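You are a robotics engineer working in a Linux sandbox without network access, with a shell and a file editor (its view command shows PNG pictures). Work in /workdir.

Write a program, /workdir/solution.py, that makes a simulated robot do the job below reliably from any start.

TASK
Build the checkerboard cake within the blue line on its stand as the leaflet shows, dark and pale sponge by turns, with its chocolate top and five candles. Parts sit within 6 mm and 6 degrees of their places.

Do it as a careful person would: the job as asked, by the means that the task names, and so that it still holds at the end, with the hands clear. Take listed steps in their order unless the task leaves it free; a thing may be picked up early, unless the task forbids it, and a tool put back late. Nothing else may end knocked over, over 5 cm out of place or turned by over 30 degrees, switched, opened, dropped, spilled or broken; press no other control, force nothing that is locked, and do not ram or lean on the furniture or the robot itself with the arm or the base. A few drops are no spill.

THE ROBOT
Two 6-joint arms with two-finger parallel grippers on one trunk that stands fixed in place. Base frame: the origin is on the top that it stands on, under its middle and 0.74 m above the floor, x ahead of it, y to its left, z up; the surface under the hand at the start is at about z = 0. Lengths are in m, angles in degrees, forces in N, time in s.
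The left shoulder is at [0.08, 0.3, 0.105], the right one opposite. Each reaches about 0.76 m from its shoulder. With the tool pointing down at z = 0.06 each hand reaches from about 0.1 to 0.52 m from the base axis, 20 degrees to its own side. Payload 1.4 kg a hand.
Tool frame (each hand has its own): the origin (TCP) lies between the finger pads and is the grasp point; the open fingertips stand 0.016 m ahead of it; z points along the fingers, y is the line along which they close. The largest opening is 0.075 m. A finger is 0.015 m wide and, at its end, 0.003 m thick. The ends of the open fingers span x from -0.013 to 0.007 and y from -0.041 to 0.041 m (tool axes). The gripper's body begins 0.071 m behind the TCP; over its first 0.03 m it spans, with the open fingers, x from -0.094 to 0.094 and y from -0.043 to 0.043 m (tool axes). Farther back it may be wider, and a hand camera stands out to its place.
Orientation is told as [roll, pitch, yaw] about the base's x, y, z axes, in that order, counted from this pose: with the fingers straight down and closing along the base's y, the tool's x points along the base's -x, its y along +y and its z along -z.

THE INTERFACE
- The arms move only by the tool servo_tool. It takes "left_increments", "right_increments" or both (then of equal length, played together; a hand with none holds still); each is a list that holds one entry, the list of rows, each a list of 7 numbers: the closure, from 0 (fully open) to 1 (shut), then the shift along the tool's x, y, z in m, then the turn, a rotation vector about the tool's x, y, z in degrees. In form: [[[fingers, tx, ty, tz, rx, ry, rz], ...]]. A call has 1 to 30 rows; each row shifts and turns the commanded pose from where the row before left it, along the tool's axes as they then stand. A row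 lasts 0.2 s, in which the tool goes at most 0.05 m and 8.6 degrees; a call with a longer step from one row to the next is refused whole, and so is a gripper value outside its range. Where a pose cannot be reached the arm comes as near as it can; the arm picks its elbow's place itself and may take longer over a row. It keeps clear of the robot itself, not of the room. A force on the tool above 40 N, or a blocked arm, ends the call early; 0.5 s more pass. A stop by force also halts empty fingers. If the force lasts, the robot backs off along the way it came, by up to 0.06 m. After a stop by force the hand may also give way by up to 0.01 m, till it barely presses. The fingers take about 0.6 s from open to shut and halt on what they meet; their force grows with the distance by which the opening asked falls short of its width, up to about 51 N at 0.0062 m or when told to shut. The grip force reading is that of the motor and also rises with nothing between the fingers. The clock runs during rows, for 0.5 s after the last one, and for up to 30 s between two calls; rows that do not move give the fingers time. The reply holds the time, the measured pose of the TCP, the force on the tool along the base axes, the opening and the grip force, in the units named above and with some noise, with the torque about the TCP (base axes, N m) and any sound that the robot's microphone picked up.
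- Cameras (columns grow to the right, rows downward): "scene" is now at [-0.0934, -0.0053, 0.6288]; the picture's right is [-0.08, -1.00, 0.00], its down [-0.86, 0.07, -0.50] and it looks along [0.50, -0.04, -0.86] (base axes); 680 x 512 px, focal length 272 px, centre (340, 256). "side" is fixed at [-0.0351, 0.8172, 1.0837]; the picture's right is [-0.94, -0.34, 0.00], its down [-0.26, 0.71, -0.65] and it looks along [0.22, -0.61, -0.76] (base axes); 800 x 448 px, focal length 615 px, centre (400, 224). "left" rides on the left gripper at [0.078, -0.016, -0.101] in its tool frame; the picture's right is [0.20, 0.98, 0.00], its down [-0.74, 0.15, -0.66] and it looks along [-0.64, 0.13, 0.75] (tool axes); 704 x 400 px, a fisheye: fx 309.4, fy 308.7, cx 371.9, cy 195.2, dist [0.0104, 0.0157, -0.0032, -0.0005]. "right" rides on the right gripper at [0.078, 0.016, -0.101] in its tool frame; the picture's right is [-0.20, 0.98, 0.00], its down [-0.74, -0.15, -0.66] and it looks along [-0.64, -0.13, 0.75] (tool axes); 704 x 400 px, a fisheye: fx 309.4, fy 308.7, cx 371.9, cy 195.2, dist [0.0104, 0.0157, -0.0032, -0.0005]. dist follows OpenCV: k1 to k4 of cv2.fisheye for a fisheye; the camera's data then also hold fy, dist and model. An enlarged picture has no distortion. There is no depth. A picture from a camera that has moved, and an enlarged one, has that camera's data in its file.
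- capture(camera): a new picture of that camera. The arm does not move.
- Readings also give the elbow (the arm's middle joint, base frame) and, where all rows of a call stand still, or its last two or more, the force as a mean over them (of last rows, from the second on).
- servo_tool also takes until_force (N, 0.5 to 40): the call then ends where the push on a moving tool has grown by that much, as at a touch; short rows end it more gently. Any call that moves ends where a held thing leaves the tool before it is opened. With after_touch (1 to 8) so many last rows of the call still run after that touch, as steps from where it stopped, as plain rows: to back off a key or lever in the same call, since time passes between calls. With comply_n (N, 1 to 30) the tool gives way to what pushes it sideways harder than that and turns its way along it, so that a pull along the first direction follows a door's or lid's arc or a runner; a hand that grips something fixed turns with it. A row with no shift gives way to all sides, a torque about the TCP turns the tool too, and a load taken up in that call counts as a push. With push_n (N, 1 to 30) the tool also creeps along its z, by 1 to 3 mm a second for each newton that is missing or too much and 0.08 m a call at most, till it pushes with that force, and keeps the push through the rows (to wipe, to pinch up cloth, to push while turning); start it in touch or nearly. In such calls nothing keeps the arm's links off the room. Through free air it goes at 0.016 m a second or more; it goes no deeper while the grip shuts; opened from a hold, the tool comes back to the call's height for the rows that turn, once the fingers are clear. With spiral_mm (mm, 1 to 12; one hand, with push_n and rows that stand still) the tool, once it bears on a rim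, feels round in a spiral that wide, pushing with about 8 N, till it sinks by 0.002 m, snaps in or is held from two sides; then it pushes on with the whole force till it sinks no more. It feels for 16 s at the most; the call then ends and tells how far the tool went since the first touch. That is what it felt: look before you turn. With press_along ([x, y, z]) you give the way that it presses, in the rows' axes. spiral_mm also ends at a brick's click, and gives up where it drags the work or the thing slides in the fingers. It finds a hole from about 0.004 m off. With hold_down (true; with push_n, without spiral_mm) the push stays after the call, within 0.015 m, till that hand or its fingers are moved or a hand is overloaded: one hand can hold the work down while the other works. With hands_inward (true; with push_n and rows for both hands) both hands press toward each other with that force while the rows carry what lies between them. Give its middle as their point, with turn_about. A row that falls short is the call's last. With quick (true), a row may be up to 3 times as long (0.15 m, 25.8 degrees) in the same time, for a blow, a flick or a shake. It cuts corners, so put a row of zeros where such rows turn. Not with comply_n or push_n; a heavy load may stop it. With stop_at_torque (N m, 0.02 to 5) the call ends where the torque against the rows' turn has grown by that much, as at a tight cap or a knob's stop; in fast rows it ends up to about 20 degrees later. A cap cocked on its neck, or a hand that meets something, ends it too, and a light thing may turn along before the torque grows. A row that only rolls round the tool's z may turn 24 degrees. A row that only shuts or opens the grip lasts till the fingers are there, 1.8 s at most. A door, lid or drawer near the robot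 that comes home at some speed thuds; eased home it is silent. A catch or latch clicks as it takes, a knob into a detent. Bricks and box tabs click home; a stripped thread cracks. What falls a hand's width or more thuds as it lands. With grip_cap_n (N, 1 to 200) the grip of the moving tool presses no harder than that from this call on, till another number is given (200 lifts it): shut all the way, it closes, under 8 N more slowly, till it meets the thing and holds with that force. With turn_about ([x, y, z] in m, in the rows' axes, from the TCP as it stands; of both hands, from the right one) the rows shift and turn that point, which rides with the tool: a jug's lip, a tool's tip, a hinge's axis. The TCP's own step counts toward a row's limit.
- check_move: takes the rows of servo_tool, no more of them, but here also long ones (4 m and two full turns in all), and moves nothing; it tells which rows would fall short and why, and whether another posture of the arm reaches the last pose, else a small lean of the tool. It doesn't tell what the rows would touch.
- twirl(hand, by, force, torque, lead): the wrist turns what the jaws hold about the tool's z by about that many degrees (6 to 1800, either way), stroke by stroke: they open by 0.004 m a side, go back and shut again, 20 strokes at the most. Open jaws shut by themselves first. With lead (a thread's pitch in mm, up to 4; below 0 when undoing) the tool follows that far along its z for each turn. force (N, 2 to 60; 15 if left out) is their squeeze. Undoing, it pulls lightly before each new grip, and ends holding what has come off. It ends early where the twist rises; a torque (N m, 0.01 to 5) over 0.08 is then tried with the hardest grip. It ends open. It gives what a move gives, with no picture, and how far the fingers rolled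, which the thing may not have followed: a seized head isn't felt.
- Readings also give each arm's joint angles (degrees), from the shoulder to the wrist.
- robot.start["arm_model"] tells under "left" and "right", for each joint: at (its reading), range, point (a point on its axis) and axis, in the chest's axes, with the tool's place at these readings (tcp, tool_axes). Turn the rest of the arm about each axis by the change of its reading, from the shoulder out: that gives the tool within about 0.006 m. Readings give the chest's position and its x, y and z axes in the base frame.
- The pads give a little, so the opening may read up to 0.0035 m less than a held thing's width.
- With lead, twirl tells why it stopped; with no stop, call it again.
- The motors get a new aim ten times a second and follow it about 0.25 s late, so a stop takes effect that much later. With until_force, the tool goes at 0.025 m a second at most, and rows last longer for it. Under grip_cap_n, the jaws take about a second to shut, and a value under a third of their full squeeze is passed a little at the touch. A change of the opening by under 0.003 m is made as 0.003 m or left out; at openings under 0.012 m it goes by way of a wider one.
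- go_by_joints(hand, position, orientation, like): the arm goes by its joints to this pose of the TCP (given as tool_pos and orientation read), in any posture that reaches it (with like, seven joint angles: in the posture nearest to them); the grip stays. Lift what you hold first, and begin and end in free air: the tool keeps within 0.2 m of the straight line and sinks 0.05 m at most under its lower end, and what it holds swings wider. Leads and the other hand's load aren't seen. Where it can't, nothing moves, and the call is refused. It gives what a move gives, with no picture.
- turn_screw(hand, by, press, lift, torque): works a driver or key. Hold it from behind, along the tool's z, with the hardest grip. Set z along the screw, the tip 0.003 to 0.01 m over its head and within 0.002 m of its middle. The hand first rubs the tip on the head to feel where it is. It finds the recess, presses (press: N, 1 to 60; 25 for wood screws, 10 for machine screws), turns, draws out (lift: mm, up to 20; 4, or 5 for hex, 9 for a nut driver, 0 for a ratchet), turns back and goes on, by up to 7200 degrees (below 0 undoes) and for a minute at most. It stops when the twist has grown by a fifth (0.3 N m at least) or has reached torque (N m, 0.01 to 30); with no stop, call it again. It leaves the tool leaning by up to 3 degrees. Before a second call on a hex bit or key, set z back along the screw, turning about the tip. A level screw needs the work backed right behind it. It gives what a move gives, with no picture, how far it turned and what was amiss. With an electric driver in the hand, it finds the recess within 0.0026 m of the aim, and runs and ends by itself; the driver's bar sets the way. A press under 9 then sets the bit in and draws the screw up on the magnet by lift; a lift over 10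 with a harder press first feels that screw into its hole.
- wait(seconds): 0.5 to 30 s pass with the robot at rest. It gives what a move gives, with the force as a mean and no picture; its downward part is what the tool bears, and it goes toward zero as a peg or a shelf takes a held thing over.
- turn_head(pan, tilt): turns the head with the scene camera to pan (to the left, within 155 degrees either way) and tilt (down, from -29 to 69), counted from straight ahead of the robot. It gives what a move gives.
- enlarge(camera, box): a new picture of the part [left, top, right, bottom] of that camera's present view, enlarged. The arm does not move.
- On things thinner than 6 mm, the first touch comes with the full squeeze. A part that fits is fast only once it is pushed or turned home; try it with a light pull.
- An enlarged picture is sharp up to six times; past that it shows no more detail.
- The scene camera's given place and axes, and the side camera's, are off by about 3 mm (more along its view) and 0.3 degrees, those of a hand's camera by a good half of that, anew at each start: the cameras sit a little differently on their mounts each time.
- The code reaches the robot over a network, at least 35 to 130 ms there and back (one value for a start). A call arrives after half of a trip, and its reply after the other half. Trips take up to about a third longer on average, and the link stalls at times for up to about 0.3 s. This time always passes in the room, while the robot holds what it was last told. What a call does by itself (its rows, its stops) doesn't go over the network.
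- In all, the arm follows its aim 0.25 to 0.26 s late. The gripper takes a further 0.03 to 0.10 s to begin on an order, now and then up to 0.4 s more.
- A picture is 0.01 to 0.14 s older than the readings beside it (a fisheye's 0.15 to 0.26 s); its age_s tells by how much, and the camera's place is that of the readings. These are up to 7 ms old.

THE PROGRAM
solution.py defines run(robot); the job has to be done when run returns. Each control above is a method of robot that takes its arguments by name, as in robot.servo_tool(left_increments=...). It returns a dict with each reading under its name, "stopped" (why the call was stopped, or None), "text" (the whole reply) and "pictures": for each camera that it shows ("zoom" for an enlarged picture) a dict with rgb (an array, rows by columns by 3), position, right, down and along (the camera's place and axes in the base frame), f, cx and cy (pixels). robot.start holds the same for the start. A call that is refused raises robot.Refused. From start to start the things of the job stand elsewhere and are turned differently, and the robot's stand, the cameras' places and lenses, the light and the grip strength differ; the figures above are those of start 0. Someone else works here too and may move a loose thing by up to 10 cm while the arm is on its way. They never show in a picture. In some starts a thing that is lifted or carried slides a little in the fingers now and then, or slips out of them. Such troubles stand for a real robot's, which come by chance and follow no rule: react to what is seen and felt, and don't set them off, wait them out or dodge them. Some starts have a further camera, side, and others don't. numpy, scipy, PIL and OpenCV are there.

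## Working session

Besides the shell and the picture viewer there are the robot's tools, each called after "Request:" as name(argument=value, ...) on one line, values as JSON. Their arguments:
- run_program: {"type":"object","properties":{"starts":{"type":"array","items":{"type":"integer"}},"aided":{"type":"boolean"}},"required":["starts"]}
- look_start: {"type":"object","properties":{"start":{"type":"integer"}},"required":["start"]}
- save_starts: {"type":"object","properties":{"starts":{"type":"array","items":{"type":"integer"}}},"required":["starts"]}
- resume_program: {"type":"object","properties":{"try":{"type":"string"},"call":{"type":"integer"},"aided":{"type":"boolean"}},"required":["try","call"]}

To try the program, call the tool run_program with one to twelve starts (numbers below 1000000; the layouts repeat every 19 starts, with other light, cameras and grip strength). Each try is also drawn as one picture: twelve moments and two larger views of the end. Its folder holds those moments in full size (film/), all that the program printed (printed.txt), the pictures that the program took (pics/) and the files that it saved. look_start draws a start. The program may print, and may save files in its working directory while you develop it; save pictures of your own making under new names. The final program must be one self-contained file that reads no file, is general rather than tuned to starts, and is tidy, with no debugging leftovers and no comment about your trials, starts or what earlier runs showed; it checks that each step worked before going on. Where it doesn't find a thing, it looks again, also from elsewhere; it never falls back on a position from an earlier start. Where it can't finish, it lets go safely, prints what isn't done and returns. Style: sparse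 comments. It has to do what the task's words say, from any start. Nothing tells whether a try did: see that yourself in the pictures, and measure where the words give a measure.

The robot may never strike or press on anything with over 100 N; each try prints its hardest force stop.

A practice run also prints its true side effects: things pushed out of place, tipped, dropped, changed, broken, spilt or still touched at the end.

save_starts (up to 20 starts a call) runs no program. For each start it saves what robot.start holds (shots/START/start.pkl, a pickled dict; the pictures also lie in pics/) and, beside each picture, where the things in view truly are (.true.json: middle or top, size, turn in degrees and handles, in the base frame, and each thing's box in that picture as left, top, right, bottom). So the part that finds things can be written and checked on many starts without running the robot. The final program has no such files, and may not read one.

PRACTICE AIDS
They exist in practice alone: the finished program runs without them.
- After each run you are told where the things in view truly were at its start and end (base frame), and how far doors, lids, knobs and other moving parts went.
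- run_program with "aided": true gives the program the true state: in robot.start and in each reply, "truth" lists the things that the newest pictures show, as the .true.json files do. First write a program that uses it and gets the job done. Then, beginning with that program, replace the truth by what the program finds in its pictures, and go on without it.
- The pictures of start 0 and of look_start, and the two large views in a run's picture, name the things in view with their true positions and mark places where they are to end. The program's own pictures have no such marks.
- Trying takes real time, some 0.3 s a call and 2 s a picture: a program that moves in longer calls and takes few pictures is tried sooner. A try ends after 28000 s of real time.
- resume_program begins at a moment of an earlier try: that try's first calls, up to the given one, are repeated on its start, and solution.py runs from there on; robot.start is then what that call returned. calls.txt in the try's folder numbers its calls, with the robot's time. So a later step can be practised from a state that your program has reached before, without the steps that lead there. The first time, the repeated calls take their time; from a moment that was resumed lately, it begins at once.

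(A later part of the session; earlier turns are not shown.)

```bash
cd /workdir; ls -la . src dev runs; cat src/a_geom.py
```

```text
.:
total 76
drwxr-xr-x  8 agent agent  4096 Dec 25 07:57 .
drwxr-xr-x 22 root  root   4096 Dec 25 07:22 ..
drwxr-xr-x  3 agent agent  4096 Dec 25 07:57 dev
drwxr-xr-x  2 agent agent  4096 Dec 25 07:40 pics
drwxr-xr-x  8 agent agent  4096 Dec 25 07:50 runs
drwxr-xr-x 21 agent agent  4096 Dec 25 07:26 shots
-rw-r--r--  1 agent agent   972 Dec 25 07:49 solution.py
drwxr-xr-x  2 agent agent  4096 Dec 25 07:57 src
drwxr-xr-x  3 agent agent  4096 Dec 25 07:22 start0
-rw-r--r--  1 agent agent 31357 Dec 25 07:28 starts.txt
-rw-r--r--  1 agent agent   910 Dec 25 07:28 v2.py
-rw-r--r--  1 agent agent   956 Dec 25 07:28 view_starts.py

dev:
total 88
drwxr-xr-x 3 agent agent  4096 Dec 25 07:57 .
drwxr-xr-x 8 agent agent  4096 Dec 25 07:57 ..
drwxr-xr-x 2 agent agent  4096 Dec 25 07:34 __pycache__
-rw-r--r-- 1 agent agent   803 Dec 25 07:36 an1.py
-rw-r--r-- 1 agent agent   510 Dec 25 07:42 an2.py
-rw-r--r-- 1 agent agent   727 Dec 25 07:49 an3.py
-rw-r--r-- 1 agent agent   819 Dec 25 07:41 col.py
-rw-r--r-- 1 agent agent  1658 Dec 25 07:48 col2.py
-rw-r--r-- 1 agent agent  1062 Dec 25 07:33 devlog.py
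-rw-r--r-- 1 agent agent 10748 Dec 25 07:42 disc.pkl
-rw-r--r-- 1 agent agent  1508 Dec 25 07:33 kin.py
-rw-r--r-- 1 agent agent  1560 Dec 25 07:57 lib.py
-rw-r--r-- 1 agent agent  3402 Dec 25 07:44 meas.py
-rw-r--r-- 1 agent agent  1778 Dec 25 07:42 meas2.py
-rw-r--r-- 1 agent agent  1243 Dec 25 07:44 meas3.py
-rw-r--r-- 1 agent agent  1353 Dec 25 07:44 meas4.py
-rw-r--r-- 1 agent agent   761 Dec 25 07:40 mont.py
-rw-r--r-- 1 agent agent  1101 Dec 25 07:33 mot0.py
-rw-r--r-- 1 agent agent   884 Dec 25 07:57 t1.py
-rw-r--r-- 1 agent agent  1819 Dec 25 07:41 vis0.py

runs:
total 32
drwxr-xr-x 8 agent agent 4096 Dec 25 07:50 .
drwxr-xr-x 8 agent agent 4096 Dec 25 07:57 ..
drwxr-xr-x 4 agent agent 4096 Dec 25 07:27 002_start0
drwxr-xr-x 4 agent agent 4096 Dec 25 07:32 003_start0
drwxr-xr-x 4 agent agent 4096 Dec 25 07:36 004_start0
drwxr-xr-x 4 agent agent 4096 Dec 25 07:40 005_start0
drwxr-xr-x 4 agent agent 4096 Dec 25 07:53 006_start0
drwxr-xr-x 4 agent agent 4096 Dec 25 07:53 006_start3

src:
total 32
drwxr-xr-x 2 agent agent  4096 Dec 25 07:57 .
drwxr-xr-x 8 agent agent  4096 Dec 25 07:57 ..
-rw-r--r-- 1 agent agent  5249 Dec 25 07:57 a_geom.py
-rw-r--r-- 1 agent agent 14174 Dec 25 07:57 b_vision.py
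"""Builds the checkerboard cake: three sponge layers, the chocolate top and five candles.

The head camera maps the table. Every grasp and every placement is then measured in the hand camera by fitting
the parts' known shapes to their edges, because the arms' readings are too coarse for the fits between the parts.
"""
import cv2
import numpy as np
from scipy.ndimage import gaussian_filter1d, maximum_filter
from scipy.optimize import least_squares
from scipy.spatial.transform import Rotation

UP = np.array([0., 0., 1.])
DOWN = np.diag([-1., 1., -1.])
BOARD_Z, PLATE_Z = 0.014, 0.054
LAYER, BEVEL = 0.026, 0.002
SPONGE = {'large': (0.0487, 0.072), 'small': (0.0245, 0.0474), 'round': (0., 0.0234)}
LINE_R, PLATE_R = 0.0767, 0.096
DISC_R, DISC_H, KNOB_R, KNOB_H = 0.073, 0.004, 0.0194, 0.0202
HOLE_R, HOLE_H = 0.0044, 0.0182
HOLES = np.array([[0.055 * np.cos(a), 0.055 * np.sin(a), HOLE_H] for a in np.arange(5) * 0.4 * np.pi])
CANDLE_R, CANDLE_L = 0.0039, 0.064

# Upright tubes (x, y, inner radius, outer radius, foot, top) that make up each thing.
TUBES = {kind: [(0, 0, r, R, BEVEL, LAYER - BEVEL), (0, 0, r and r + BEVEL, R - BEVEL, 0, LAYER)]
         for kind, (r, R) in SPONGE.items()}
TUBES['stand'] = [(0, 0, 0, PLATE_R, BOARD_Z - PLATE_Z, 0)]
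TUBES['top'] = [(0, 0, 0, DISC_R, 0, DISC_H), (0, 0, 0, KNOB_R, 0, KNOB_H), (0, 0, 0, 0.008, 0, KNOB_H + 0.004)]
TUBES['top'] += [(x, y, 0, r, 0, h) for x, y, _ in HOLES for r, h in ((0.013, 0.011), (0.008, HOLE_H))]
TUBES['candle'] = [(0, 0, 0, CANDLE_R, 0, CANDLE_L + 0.003)]
TUBES['post'] = [(0, 0, 0, 0.045, 0, 0.15)]


class Trouble(Exception):
    """A step did not work."""


def norm(v):
    return np.linalg.norm(v, axis=-1)


def unit(v):
    return v / np.maximum(norm(v), 1e-12)[..., None]


def ramp(x, lo, hi):
    return np.clip((x - lo) / (hi - lo), 0, 1)


def wrap(degrees, period=360):
    return (degrees + period / 2) % period - period / 2


def turn(v):
    return Rotation.from_rotvec(v).as_matrix()


def turn_vector(R):
    return Rotation.from_matrix(R).as_rotvec()


def angle(a, b):
    return np.degrees(np.arctan2(norm(np.cross(a, b)), np.dot(a, b)))


def align(a, b):
    """The smallest rotation that takes direction a to direction b."""
    return turn(unit(np.cross(a, b)) * np.radians(angle(a, b)))


def heading(v):
    return np.degrees(np.arctan2(v[1], v[0]))


def attitude(yaw, lean=0., roll=0.):
    """Tool axes, with the fingers leaning away from the hand's camera."""
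    return Rotation.from_euler('xyz', [roll, -lean, yaw], degrees=True).as_matrix() @ DOWN


class Pose:
    def __init__(self, p, R=np.eye(3)):
        self.p, self.R = np.array(p, float), np.array(R, float)

    def __mul__(self, other):
        return Pose(self.at(other.p), self.R @ other.R)

    @property
    def axis(self):
        return self.R[:, 2]

    def at(self, points):
        return self.p + np.asarray(points) @ self.R.T

    def local(self, points):
        return (np.asarray(points) - self.p) @ self.R

    def inverse(self):
        return Pose(-self.p @ self.R, self.R.T)

    def shifted(self, step):
        return Pose(self.p + step, self.R)

    def towards(self, other, share):
        return Pose(self.p + share * (other.p - self.p), self.R @ turn(share * turn_vector(self.R.T @ other.R)))


class Thing:
    """A part, with the pose of the middle of its foot (for the stand: of its plate)."""

    def __init__(self, kind, tone, pose):
        self.kind, self.tone, self.pose = kind, tone, pose

    def __str__(self):
        return f'{self.tone} {self.kind}' if self.tone else self.kind

    def put(self, pose):
        return Thing(self.kind, self.tone, pose)

    @property
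    def radius(self):
        return TUBES[self.kind][0][3]

    def gap(self, points):
        """Distance of each point from the thing."""
        P = self.pose.local(points)
        x, y, r, R, z0, z1 = np.array(TUBES[self.kind]).T
        rho = np.hypot(P[..., :1] - x, P[..., 1:2] - y)
        side = np.maximum(rho - R, np.where(r > 0, r - rho, -1))
        along = np.maximum(P[..., 2:] - z1, z0 - P[..., 2:])
        return (np.hypot(np.maximum(side, 0), np.maximum(along, 0)) + np.minimum(np.maximum(side, along), 0)).min(-1)

    def hides(self, points, eye, slack=0.0004):
        P = self.pose.local(points)
        d = self.pose.local(eye) - P
        dz = np.where(abs(d[:, 2]) < 1e-9, 1e-9, d[:, 2])
        hidden = np.zeros(len(P), bool)
        for x, y, r, R, z0, z1 in TUBES[self.kind]:
            a, b = (z0 + slack - P[:, 2]) / dz, (z1 - slack - P[:, 2]) / dz
            t0, t1 = np.clip(np.minimum(a, b), 0, 1), np.clip(np.maximum(a, b), 0, 1)
            o, e = P[:, :2] - [x, y], d[:, :2]
            nearest = np.clip(-(o * e).sum(1) / ((e * e).sum(1) + 1e-12), t0, t1)
            rho = [norm(o + e * t[:, None]) for t in (nearest, t0, t1)]
            hidden |= (t1 > t0) & (rho[0] < R - slack) & (np.maximum(rho[1], rho[2]) > r + slack * (r > 0))
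        return hidden

    def hull(self):
        a = np.linspace(0, 2 * np.pi, 8 if self.kind == 'candle' else 32, endpoint=False)
        _, _, _, R, z0, z1 = TUBES[self.kind][0]
        return self.pose.at(np.vstack([np.c_[R * np.cos(a), R * np.sin(a), z + 0 * a] for z in (z0, z1)]))
```

```bash
cd /workdir; cat src/b_vision.py
```

```text
# ---------------------------------------------------------------- vision

class View:
    """One picture with its camera's pose and colour cues."""

    def __init__(self, picture, gain=np.ones(3), pose=None):
        self.rgb, self.gain = np.asarray(picture['rgb']), gain
        self.pose = pose or camera_pose(picture)
        self.eye = self.pose.p
        self.f = np.array([picture['f'], picture.get('fy', picture['f'])])
        self.centre = np.array([picture['cx'], picture['cy']]) - 0.5
        self.dist = picture['dist'] if picture.get('model') == 'fisheye' else None
        self.image = cv2.GaussianBlur(self.rgb.astype(np.float32), (0, 0), 0.7)
        self.free = np.zeros(self.rgb.shape[:2], np.uint8)
        self.free[3:-3, 3:-3] = 1
        if self.dist is not None:
            rows, cols = np.indices(self.free.shape)
            self.free[np.hypot(cols - self.centre[0], rows - self.centre[1]) > 1.11 * self.f[0]] = 0
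        self.cues = None

    def project(self, points):
        q = self.pose.local(points)
        if self.dist is None:
            return q[..., :2] / np.maximum(q[..., 2:], 1e-3) * self.f + self.centre
        r = np.maximum(norm(q[..., :2]), 1e-9)
        a = np.arctan2(r, q[..., 2])
        return q[..., :2] * (a * np.polyval([*self.dist[::-1], 1], a * a) / r)[..., None] * self.f + self.centre

    def rays(self, uv):
        m = (np.asarray(uv, float) - self.centre) / self.f
        r = np.maximum(norm(m), 1e-9)
        a = np.arctan(r) if self.dist is None else r
        for _ in range(0 if self.dist is None else 8):
            a = r / np.polyval([*self.dist[::-1], 1], a * a)
        return np.concatenate([m * (np.sin(a) / r)[..., None], np.cos(a)[..., None]], -1) @ self.pose.R.T

    def cover(self, blocks, margin=0.002):
        """Marks what lies behind these convex blocks as unseen."""
        for block in blocks:
            if self.pose.local(block)[:, 2].min() > 0.01:
                hull = cv2.convexHull(np.int32(np.clip(self.project(block), -9000, 9000)))
                cv2.fillConvexPoly(self.free, hull, 0)
                width = 2 * margin * self.f[0] / norm(block.mean(0) - self.eye)
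                cv2.polylines(self.free, [hull], True, 0, int(np.clip(width, 1, 60)))

    def seen(self, uv):
        return sample(self.free, uv, cv2.INTER_NEAREST) > 0

    def cue(self, name):
        if self.cues is None:
            image = cv2.GaussianBlur(self.image, (0, 0), 0.7) * np.float32(self.gain)
            L, A, B = cv2.split(cv2.cvtColor(np.clip(image / 255, 0, 1), cv2.COLOR_RGB2Lab))
            r, g, b = cv2.split(np.log(image + 6))
            self.cues = {'dark': ramp(r - g - 0.55 * (g - b), 0.09, 0.18) * ramp(L, 50, 42) * ramp(g - b, -0.02, 0.08),
                         'pale': ramp((B - 0.9 * A) / (L + 45), 0.245, 0.31),
                         'pink': ramp(A - 1.2 * B, 6, 12) * ramp(A, 12, 17),
                         'blue': ramp(b - r, -0.05, 0.2),
                         'line': np.float32(2.5) * (b - r),
                         'shade': np.float32(-1.2) * g}
        return self.cues[name]


def camera_pose(picture):
    u, _, vt = np.linalg.svd(np.array([picture['right'], picture['down'], picture['along']], float).T)
    return Pose(picture['position'], u @ vt)


def sample(image, uv, how=cv2.INTER_LINEAR):
    flat = np.float32(uv).reshape(-1, 2)
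    padded = np.zeros((len(flat) // 512 + 1, 512, 2), np.float32)
    padded.reshape(-1, 2)[:len(flat)] = flat
    values = cv2.remap(image, padded, None, how, borderMode=cv2.BORDER_REPLICATE)
    return values.reshape(-1, *image.shape[2:])[:len(flat)].reshape(np.shape(uv)[:-1] + image.shape[2:])


def ground_points(x, y, z):
    X, Y = np.meshgrid(x, y, indexing='ij')
    return np.stack([X, Y, np.full(X.shape, z)], -1)


def white_balance(view, y):
    """Gains that bring the wood around this part of the table to a standard colour."""
    uv = view.project(ground_points(np.arange(0.22, 0.52, 0.004), np.arange(y - 0.3, y + 0.3, 0.004), BOARD_Z))
    c = sample(view.image, uv)[view.seen(uv)] + 1
    red, yellow = np.log(c[:, 0] / c[:, 1]), np.log(c[:, 1] / c[:, 2])
    wood = c[(c[:, 1] > 120) & (c[:, 0] < 245) & (yellow > 0.18) & (yellow < 0.47) & (red > 0) & (red < 0.4)]
    if len(wood) < 100:
        return view.gain
    gain = np.array([190, 160, 118]) / np.median(wood, 0)
    return gain / gain[1]


def spokes(count):
    a = np.linspace(0, 2 * np.pi, count, endpoint=False)
    return np.c_[np.cos(a), np.sin(a), 0 * a]


def contour(profile, eye, count):
    """Points, tangents and outward directions where a turned (r, z) profile is seen against what lies behind."""
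    u = spokes(count)
    profile = np.array(profile, float)
    faces = unit((np.roll(profile, -1, 0) - profile)[:, ::-1] * [1, -1])
    found = []
    for (r, z), before, after in zip(profile, np.roll(faces, 1, 0), faces):
        P = r * u + z * UP
        m, n = before[0] * u + before[1] * UP, after[0] * u + after[1] * UP
        edge = (((eye - P) * m).sum(1) * ((eye - P) * n).sum(1) < 0) & (r > 0)
        found.append(np.stack([P, np.cross(UP, u), m + n], 1)[edge])
    return np.concatenate(found)


def circle(centre, r, count):
    u = spokes(count)
    return np.stack([centre + r * u, np.cross(UP, u), u], 1)


def flanks(r, heights, eye):
    d = max(norm(eye[:2]), 1.01 * r)
    a = np.arctan2(eye[1], eye[0]) + np.array([1, -1]) * np.arccos(r / d)
    return np.array([[r * u + z * UP, UP, u] for u in np.c_[np.cos(a), np.sin(a), [0, 0]] for z in heights])


def outline(thing, eye):
    """The thing's edges in its own axes, as (colour cue, edges)."""
    if thing.kind == 'stand':
        return [('line', circle(0 * UP, LINE_R, 150))]
    if thing.kind == 'top':
        knob = contour([(0, DISC_H), (KNOB_R, DISC_H), (KNOB_R, KNOB_H), (0, KNOB_H)], eye, 48)
        disc = contour([(0, 0), (DISC_R, 0), (DISC_R, DISC_H), (0, DISC_H)], eye, 90)
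        return [('shade', np.concatenate([disc] + [circle(h, HOLE_R, 20) for h in HOLES])),
                ('pink', np.concatenate([knob, flanks(KNOB_R, np.linspace(0.007, 0.018, 6), eye)]))]
    if thing.kind == 'candle':
        ends = contour([(0, 0), (CANDLE_R, 0), (CANDLE_R, CANDLE_L), (0, CANDLE_L)], eye, 32)
        return [('blue', np.concatenate([ends, flanks(CANDLE_R, np.linspace(0.002, CANDLE_L - 0.002, 70), eye)]))]
    r, R = SPONGE[thing.kind]
    b, h = BEVEL, LAYER
    inner = [(r + b, h), (r, h - b), (r, b), (r + b, 0)] if r else [(0, h), (0, 0)]
    edges = contour([(R - b, 0), (R, b), (R, h - b), (R - b, h)] + inner, eye, 96)
    return [(thing.tone, np.concatenate([edges, flanks(R, np.linspace(0.005, h - 0.005, 5), eye)]))]


def find_edges(view, cue, uv, out, reach, scale):
    """Offset along `out` of the best edge near each point, and how clear it is."""
    width = np.clip(0.0026 * np.median(scale), 2.5, 12) if cue == 'line' else 2.5
    k = int(round(2 * width))
    t = np.arange(-np.ceil(reach.max() + width + 2), np.ceil(reach.max() + width + 2) + 0.1, 0.5)
    path = uv[:, None] + out[:, None] * t[:, None]
    member = gaussian_filter1d(sample(view.cue(cue), path), 1.5, axis=1)
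    inside, outside = np.roll(member, k, 1), np.roll(member, -k, 1)
    if cue == 'line':
        member = gaussian_filter1d(member, 0.3 * k, axis=1)
        clear = np.clip(member - np.maximum(inside, outside), 0, 1)
        peak = member - (inside + outside) / 2
        score = clear
    else:
        clear = np.clip(inside - outside, 0, 1)
        peak = norm(gaussian_filter1d(sample(view.image, path), 1.4, axis=1, order=1))
        score = np.sqrt(peak) * (0.02 + clear)
    score = score * (abs(t) <= reach[:, None]) * np.exp(-0.5 * (t / reach[:, None]) ** 2) * view.seen(path)
    n, i = np.arange(len(uv)), np.clip(score.argmax(1), 1, len(t) - 2)
    for _ in range(3):
        i = np.clip(i + (peak[n, i + 1] > peak[n, i]) * 1 - (peak[n, i - 1] > peak[n, i]), 1, len(t) - 2)
    a, b, c = peak[n, i - 1], peak[n, i], peak[n, i + 1]
    return t[i] + 0.25 * np.clip((a - c) / np.minimum(a - 2 * b + c, -1e-9), -2, 2), ramp(clear[n, i], 0.08, 0.4)


def match(view, things, others, reach):
    """Visible edge points of the things, each with the picture's edge that belongs to it."""
    rows = []
    for thing in things:
        for cue, edges in outline(thing, thing.pose.local(view.eye)):
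            P, along, away = thing.pose.at(edges[:, 0]), edges[:, 1] @ thing.pose.R.T, edges[:, 2] @ thing.pose.R.T
            uv = view.project(P)
            shown = view.seen(uv) & (view.pose.local(P)[:, 2] > 0.02)
            for other in (*things, *others):
                shown &= ~other.hides(P, view.eye)
            if not shown.any():
                continue
            P, along, away, uv = P[shown], along[shown], away[shown], uv[shown]
            out = unit(view.project(P + 1e-4 * along) - uv)[:, ::-1] * [1, -1]
            out *= np.sign(((view.project(P + 1e-4 * away) - uv) * out).sum(1, keepdims=True))
            scale = view.f[0] / norm(P - view.eye)
            offset, clear = find_edges(view, cue, uv, out, np.maximum(reach * scale, 1.5), scale)
            rows.append(np.c_[P, uv + out * offset[:, None], out, clear, scale])
    return np.concatenate(rows) if rows else np.zeros((0, 9))


class Fit:
    """Moves things as one body till their edges lie on those of the pictures.

    `shift` (m) and `tilt` (degrees) say how far the first thing may be from where it was thought to be.
    """

    def __init__(self, views, things, others=(), shift=0.01, tilt=5., reaches=(0.008, 0.005, 0.003, 0.0015, 0.001)):
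        start = things[0].pose
        spin = 10. if things[0].kind == 'top' else 0.01
        sigma = np.r_[shift * np.ones(3), np.radians([tilt, tilt, spin])]
        x = np.zeros(6)
        self.things, self.quality, self.count, self.spread = things, 0., 0, np.full(6, 1.)
        for reach in reaches:
            found = [match(view, self.things, others, reach) for view in views]
            data = np.concatenate(found)
            if len(data) < 12:
                return
            local = [self.things[0].pose.local(rows[:, :3]) for rows in found]

            def misses(x):
                pose = start * Pose(x[:3], turn(x[3:]))
                uv = np.concatenate([view.project(pose.at(P)) for view, P in zip(views, local)])
                return ((uv - data[:, 3:5]) * data[:, 5:7]).sum(1)

            noise = np.maximum(0.5, 0.25 * reach * data[:, 8])
            for _ in range(5):
                e = misses(x)
                J = np.array([misses(x + 1e-6 * step) - e for step in np.eye(6)]).T / 1e-6
                w = data[:, 7] / (1 + (e / noise) ** 2) / (2 * noise) ** 2
                information = J.T @ (J * w[:, None]) + np.diag(sigma ** -2.)
                x = x - np.linalg.solve(information, J.T @ (w * e) + x / sigma ** 2)
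            self.motion = start * Pose(x[:3], turn(x[3:])) * start.inverse()
            self.things = [thing.put(self.motion * thing.pose) for thing in things]
        good = data[:, 7] * (abs(misses(x)) < np.maximum(1., 0.0005 * data[:, 8]))
        self.quality, self.count = good.mean(), good.sum()
        self.spread = np.sqrt(np.diag(np.linalg.inv(information)))

    @property
    def pose(self):
        return self.things[0].pose


def candidates(view, kind, tone, centre, span, foot, most=4):
    """Places on a level where the picture shows something like this thing, the best first."""
    cue, R, low, high = {'stand': ('blue', LINE_R, 0, 0), 'top': ('pink', KNOB_R, DISC_H, KNOB_H)}.get(kind) or (
        tone, SPONGE[kind][1], 0, LAYER)
    z, cell, step, band = foot + (low + high) / 2, 0.0015, 0.003, 0.005
    corner = centre[:2] - span - R - 0.05
    size = 2 * (span + R + 0.05)
    uv = view.project(ground_points(*(c + np.arange(0, size, cell) for c in corner), z))
    seen = np.float32(view.seen(uv))
    member = sample(view.cue(cue), uv) * seen
    C = ground_points(*(c + np.arange(-span, span, step) for c in centre[:2]), z)[..., :2]
    shear = (C - view.eye[:2]) / max(view.eye[2] - z, 0.02) * (high - low) / 2
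    if kind == 'stand':
        member = cv2.GaussianBlur(cv2.dilate(member, np.ones((4, 4))), (0, 0), 1)
    total, shown = 0, 0
    for u in spokes(24)[:, :2]:
        rim = C + R * u + shear * np.sign(shear @ u)[..., None] - corner
        inner, outer = (((rim + k * band * u) / cell)[..., ::-1] for k in ((0, 2.5) if kind == 'stand' else (-1, 1)))
        both = sample(seen, inner) * sample(seen, outer)
        total, shown = total + both * (sample(member, inner) - sample(member, outer)), shown + both
    score = gaussian_filter1d(gaussian_filter1d(total / np.maximum(shown, 12), 1, axis=0), 1, axis=1)
    peaks = np.argwhere((score == maximum_filter(score, 9)) & (score > 0.25))
    return sorted(((score[i, j], np.r_[C[i, j], foot]) for i, j in peaks), key=lambda c: -c[0])[:most]


def top_turn(view, pose):
    """The pose turned so that its rosettes lie on the bright spots."""
    options = [pose * Pose(0 * UP, turn(UP * np.radians(a))) for a in range(-36, 36, 3)]
    dots = np.concatenate([h + 0.008 * spokes(8) - 0.005 * UP for h in HOLES])
    uvs = [view.project(option.at(dots)) for option in options]
    return options[int(np.argmax([(sample(view.image[..., 1], uv) * view.seen(uv)).sum() for uv in uvs]))]


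def detect(view, kind, tone, centre, span, feet, others=(), most=4):
    """All things of this kind within `span` of `centre` that stand on one of these levels, the clearest first."""
    found = []
    for _, p in sorted((c for z in feet for c in candidates(view, kind, tone, centre, span, z, most)),
                       key=lambda c: -c[0])[:most + len(feet) - 1]:
        pose = top_turn(view, Pose(p)) if kind == 'top' else Pose(p)
        fit = Fit([view], [Thing(kind, tone, pose)], others, 0.015, 10. if kind in SPONGE else 4.,
                  (0.012, 0.008, 0.005, 0.003, 0.002, 0.0015, 0.001))
        if fit.quality > 0.5 and fit.count > 30:
            found.append(fit)
    found.sort(key=lambda fit: -fit.quality)
    return [a for i, a in enumerate(found) if all(norm(a.pose.p - b.pose.p) > 0.03 for b in found[:i])]
```

```bash
cd /workdir; cat dev/lib.py dev/kin.py dev/mot0.py dev/devlog.py dev/t1.py; cat solution.py
```

```text
import glob, json, pickle, sys
exec(''.join(open(f).read() for f in sorted(glob.glob('/workdir/src/[a-y]_*.py'))))
np.set_printoptions(precision=2,suppress=True,linewidth=200)
from mont import mont
def loadpic(f):
    if isinstance(f, tuple): f = glob.glob(f'/workdir/runs/{f[0]:03d}*/pics/{f[1]:03d}_*.png')[0]
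    d = json.load(open(f[:-4] + '.json')); d['rgb'] = cv2.imread(f)[..., ::-1].copy(); return d
def draw(view, things, others=(), im=None, k=1):
    if im is None:
        im = view.rgb[..., ::-1].copy(); im[view.free == 0] = im[view.free == 0] // 2 + np.uint8([40, 0, 0])
        im = cv2.resize(im, None, fx=k, fy=k, interpolation=cv2.INTER_CUBIC)
    d = match(view, things, others, 0.001)
    uv = view.project(d[:, :3]); e = ((uv - d[:, 3:5]) * d[:, 5:7]).sum(1)
    for u, c, r in zip(uv, d[:, 7], e):
        cv2.circle(im, tuple(np.int32(np.round(((u + .5) * k - .5) * 16))), 14, (0, 255, 0) if c > .5 and abs(r) < 1 else (0, 0, 255), -1, cv2.LINE_AA, 4)
    return im
NAMES={'birthday candle':('candle',None),'cake stand':('stand',None),'chocolate cake top':('top',None),'chocolate sponge round':('round','dark'),'vanilla sponge round':('round','pale'),'large chocolate sponge ring':('large','dark'),'large vanilla sponge ring':('large','pale'),'small chocolate sponge ring':('small','dark'),'small vanilla sponge ring':('small','pale')}
def truth(s):
    th={}
    for f in glob.glob(f'/workdir/shots/{s}/pics/*.true.json'):
        for t in json.load(open(f))['things']: th[(t['name'],tuple(t['centre']))]=t
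    return list(th.values())
import numpy as np
from scipy.spatial.transform import Rotation as Rot
DOWN = np.diag([-1., 1., -1.])
def rv(v): return Rot.from_rotvec(v).as_matrix()
def vec(R): return Rot.from_matrix(R).as_rotvec()
def ori(rpy): return Rot.from_euler('xyz', rpy, degrees=True).as_matrix() @ DOWN
def lean(yaw, out, roll=0): return ori([roll, -out, yaw])
BASE = {'left': np.array([0.06, 0.3]), 'right': np.array([0.06, -0.3])}
L1, L2, L3, OFF = 0.264, 0.2523, 0.074, np.radians(13.75)
WR = np.array([-0.044, 0, -0.1663])
def ik(side, p, R):
    c = p + R @ WR
    d = c[:2] - BASE[side]
    q1 = np.arctan2(d[1], d[0])
    M = rv([0, 0, -q1]) @ R @ DOWN
    phi, q5, q6 = Rot.from_matrix(M).as_euler('YXZ')
    r = np.hypot(*d) + L3 * np.sin(phi) - 0.02
    z = c[2] + L3 * np.cos(phi) - 0.105
    D = np.hypot(r, z)
    if D > L1 + L2 - 1e-4: return None
    bend = np.pi - np.arccos((L1**2 + L2**2 - D * D) / (2 * L1 * L2))
    q2 = np.arctan2(r, z) - np.arccos((L1**2 + D * D - L2**2) / (2 * L1 * D))
    q3 = bend + OFF
    return np.degrees([q1, q2, q3, np.pi + phi - q2 - q3, q5, q6])
def fk(side, q):
    q1, q2, q3, q4, q5, q6 = np.radians(q)
    phi = q2 + q3 + q4 - np.pi
    a = q2 + q3 - OFF
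    r = 0.02 + L1 * np.sin(q2) + L2 * np.sin(a) - L3 * np.sin(phi)
    z = 0.105 + L1 * np.cos(q2) + L2 * np.cos(a) - L3 * np.cos(phi)
    R = rv([0, 0, q1]) @ Rot.from_euler('YXZ', [phi, q5, q6]).as_matrix() @ DOWN
    c = np.array([*(BASE[side] + r * np.array([np.cos(q1), np.sin(q1)])), z])
    return c - R @ WR, R
from kin import *
class Arm:
    def __init__(s, robot, side):
        s.robot, s.side = robot, side
        s.grip = 0.
        s.read(robot.start); s.cp, s.cR = s.p.copy(), s.R.copy()
    def read(s, r):
        s.last = r
        s.p = np.array(r[s.side + '_tool_pos']); s.R = ori(r[s.side + '_orientation']); s.w = r[s.side + '_width']
    def play(s, poses, **kw):
        rows = []
        for p, R in poses:
            rows.append([s.grip, *(s.cR.T @ (p - s.cp)).tolist(), *np.degrees(vec(s.cR.T @ R)).tolist()])
            s.cp, s.cR = p, R
        for i in range(0, len(rows), 30):
            s.read(s.robot.servo_tool(**{s.side + '_increments': [rows[i:i + 30]]}, **kw))
    def line(s, p, R, step=0.03, ang=6., n=None):
        p = np.array(p, float)
        w = vec(s.cR.T @ R)
        n = n or max(1, int(np.ceil(max(np.linalg.norm(p - s.cp) / step, np.degrees(np.linalg.norm(w)) / ang))))
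        return [(s.cp + (p - s.cp) * t, s.cR @ rv(w * t)) for t in np.arange(1, n + 1) / n]
    def go(s, p, R, step=0.03, ang=6., n=None, **kw):
        s.play(s.line(p, R, step, ang, n), **kw)
import pickle, time
class Log:
    def __init__(s, robot):
        s._r = robot; s.Refused = robot.Refused; s.start = robot.start; s.n = 0
        s._f = open('log.pkl', 'wb'); s._put('start', {}, robot.start)
    def _put(s, name, kw, r):
        q = {k: v for k, v in r.items() if k not in ('pictures', 'text')}
        q['pictures'] = {c: {k: v for k, v in p.items() if k != 'rgb'} for c, p in r.get('pictures', {}).items()}
        if r.get('stopped') or name in ('check_move',) or 'sound' in r.get('text', ''): q['text'] = r.get('text')
        pickle.dump((s.n, name, kw, q), s._f); s._f.flush()
    def note(s, tag, **kw):
        pickle.dump((s.n, 'note:' + tag, kw, {}), s._f); s._f.flush()
    def __getattr__(s, name):
        def call(**kw):
            s.n += 1
            r = getattr(s._r, name)(**kw)
            s._put(name, kw, r)
            return r
        return call
def load(d):
    out = []
    with open(d + '/log.pkl', 'rb') as f:
        while True:
            try: out.append(pickle.load(f))
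            except EOFError: return out
from lib import *
import time
ims=[]
for s,c in ((0,'right'),(3,'right'),(4,'left'),(9,'right'),(13,'right'),(15,'right'),(17,'left'),(6,'right')):
    v=View(pickle.load(open(f'../shots/{s}/start.pkl','rb'))['pictures'][c]); v.gain=white_balance(v,v.eye[1]*.7)
    T=truth(s); im=v.rgb[...,::-1].copy(); t0=time.time()
    for kind,tone in set(NAMES.values()):
        if kind=='candle': continue
        z=PLATE_Z if kind=='stand' else BOARD_Z
        for f in detect(v,kind,tone,v.eye+[.03,0,0],.25,[z-.015,z,z+.015]):
            e=min((f.pose.p-t['centre'] for t in T if NAMES[t['name']]==(kind,tone)),key=norm)
            print(s,c,kind,tone,'q %.2f n %d'%(f.quality,f.count),f.pose.p[2].round(3),e[:2]*1e3,np.degrees(f.pose.axis[:2]),f.spread[:3]*1e3,np.degrees(f.spread[3:5])); draw(v,f.things,im=im)
    print(time.time()-t0); ims.append(im)
mont(ims[:6],2,'../pics/a.png')
import sys; sys.path.insert(0, '/workdir/dev')
from mot0 import *
import devlog
def run(robot):
    robot = devlog.Log(robot)
    a = Arm(robot, 'right')
    a.go(a.p + [0, 0, 0.03], lean(0, 20))
    P = np.array([0.40, -0.12, 0.18]); R = lean(28, 32)
    a.go(P, R)
    q0 = ik('right', P, R)
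    def dith(): a.play([fk('right', q0 + k * np.array([1, 1, -1.3, 1.5, 1.5, 1.5])) for k in [0.8, -.7, 0.6, -0.5, 0.4, -0.35, 0.3, -0.25, 0.2, -0.15, 0.1, 0]])
    for j, st in enumerate([.05, .08, .1, .08, .08, .1]):
        e = np.eye(6)[j]
        dith()
        robot.note('ramp', j=j, st=st)
        for k in list(range(1, 15)) + list(range(13, -8, -1)):
            a.play([fk('right', q0 + e * st * k)])
    for j, st in ((2, .2), (3, .15), (4, .1)):
        e = np.eye(6)[j]
        dith()
        robot.note('pulse', j=j, st=st)
        for sg in (1, -1):
            for k in range(1, 11):
                a.play([fk('right', q0 + e * st * k * sg), fk('right', q0)])
```

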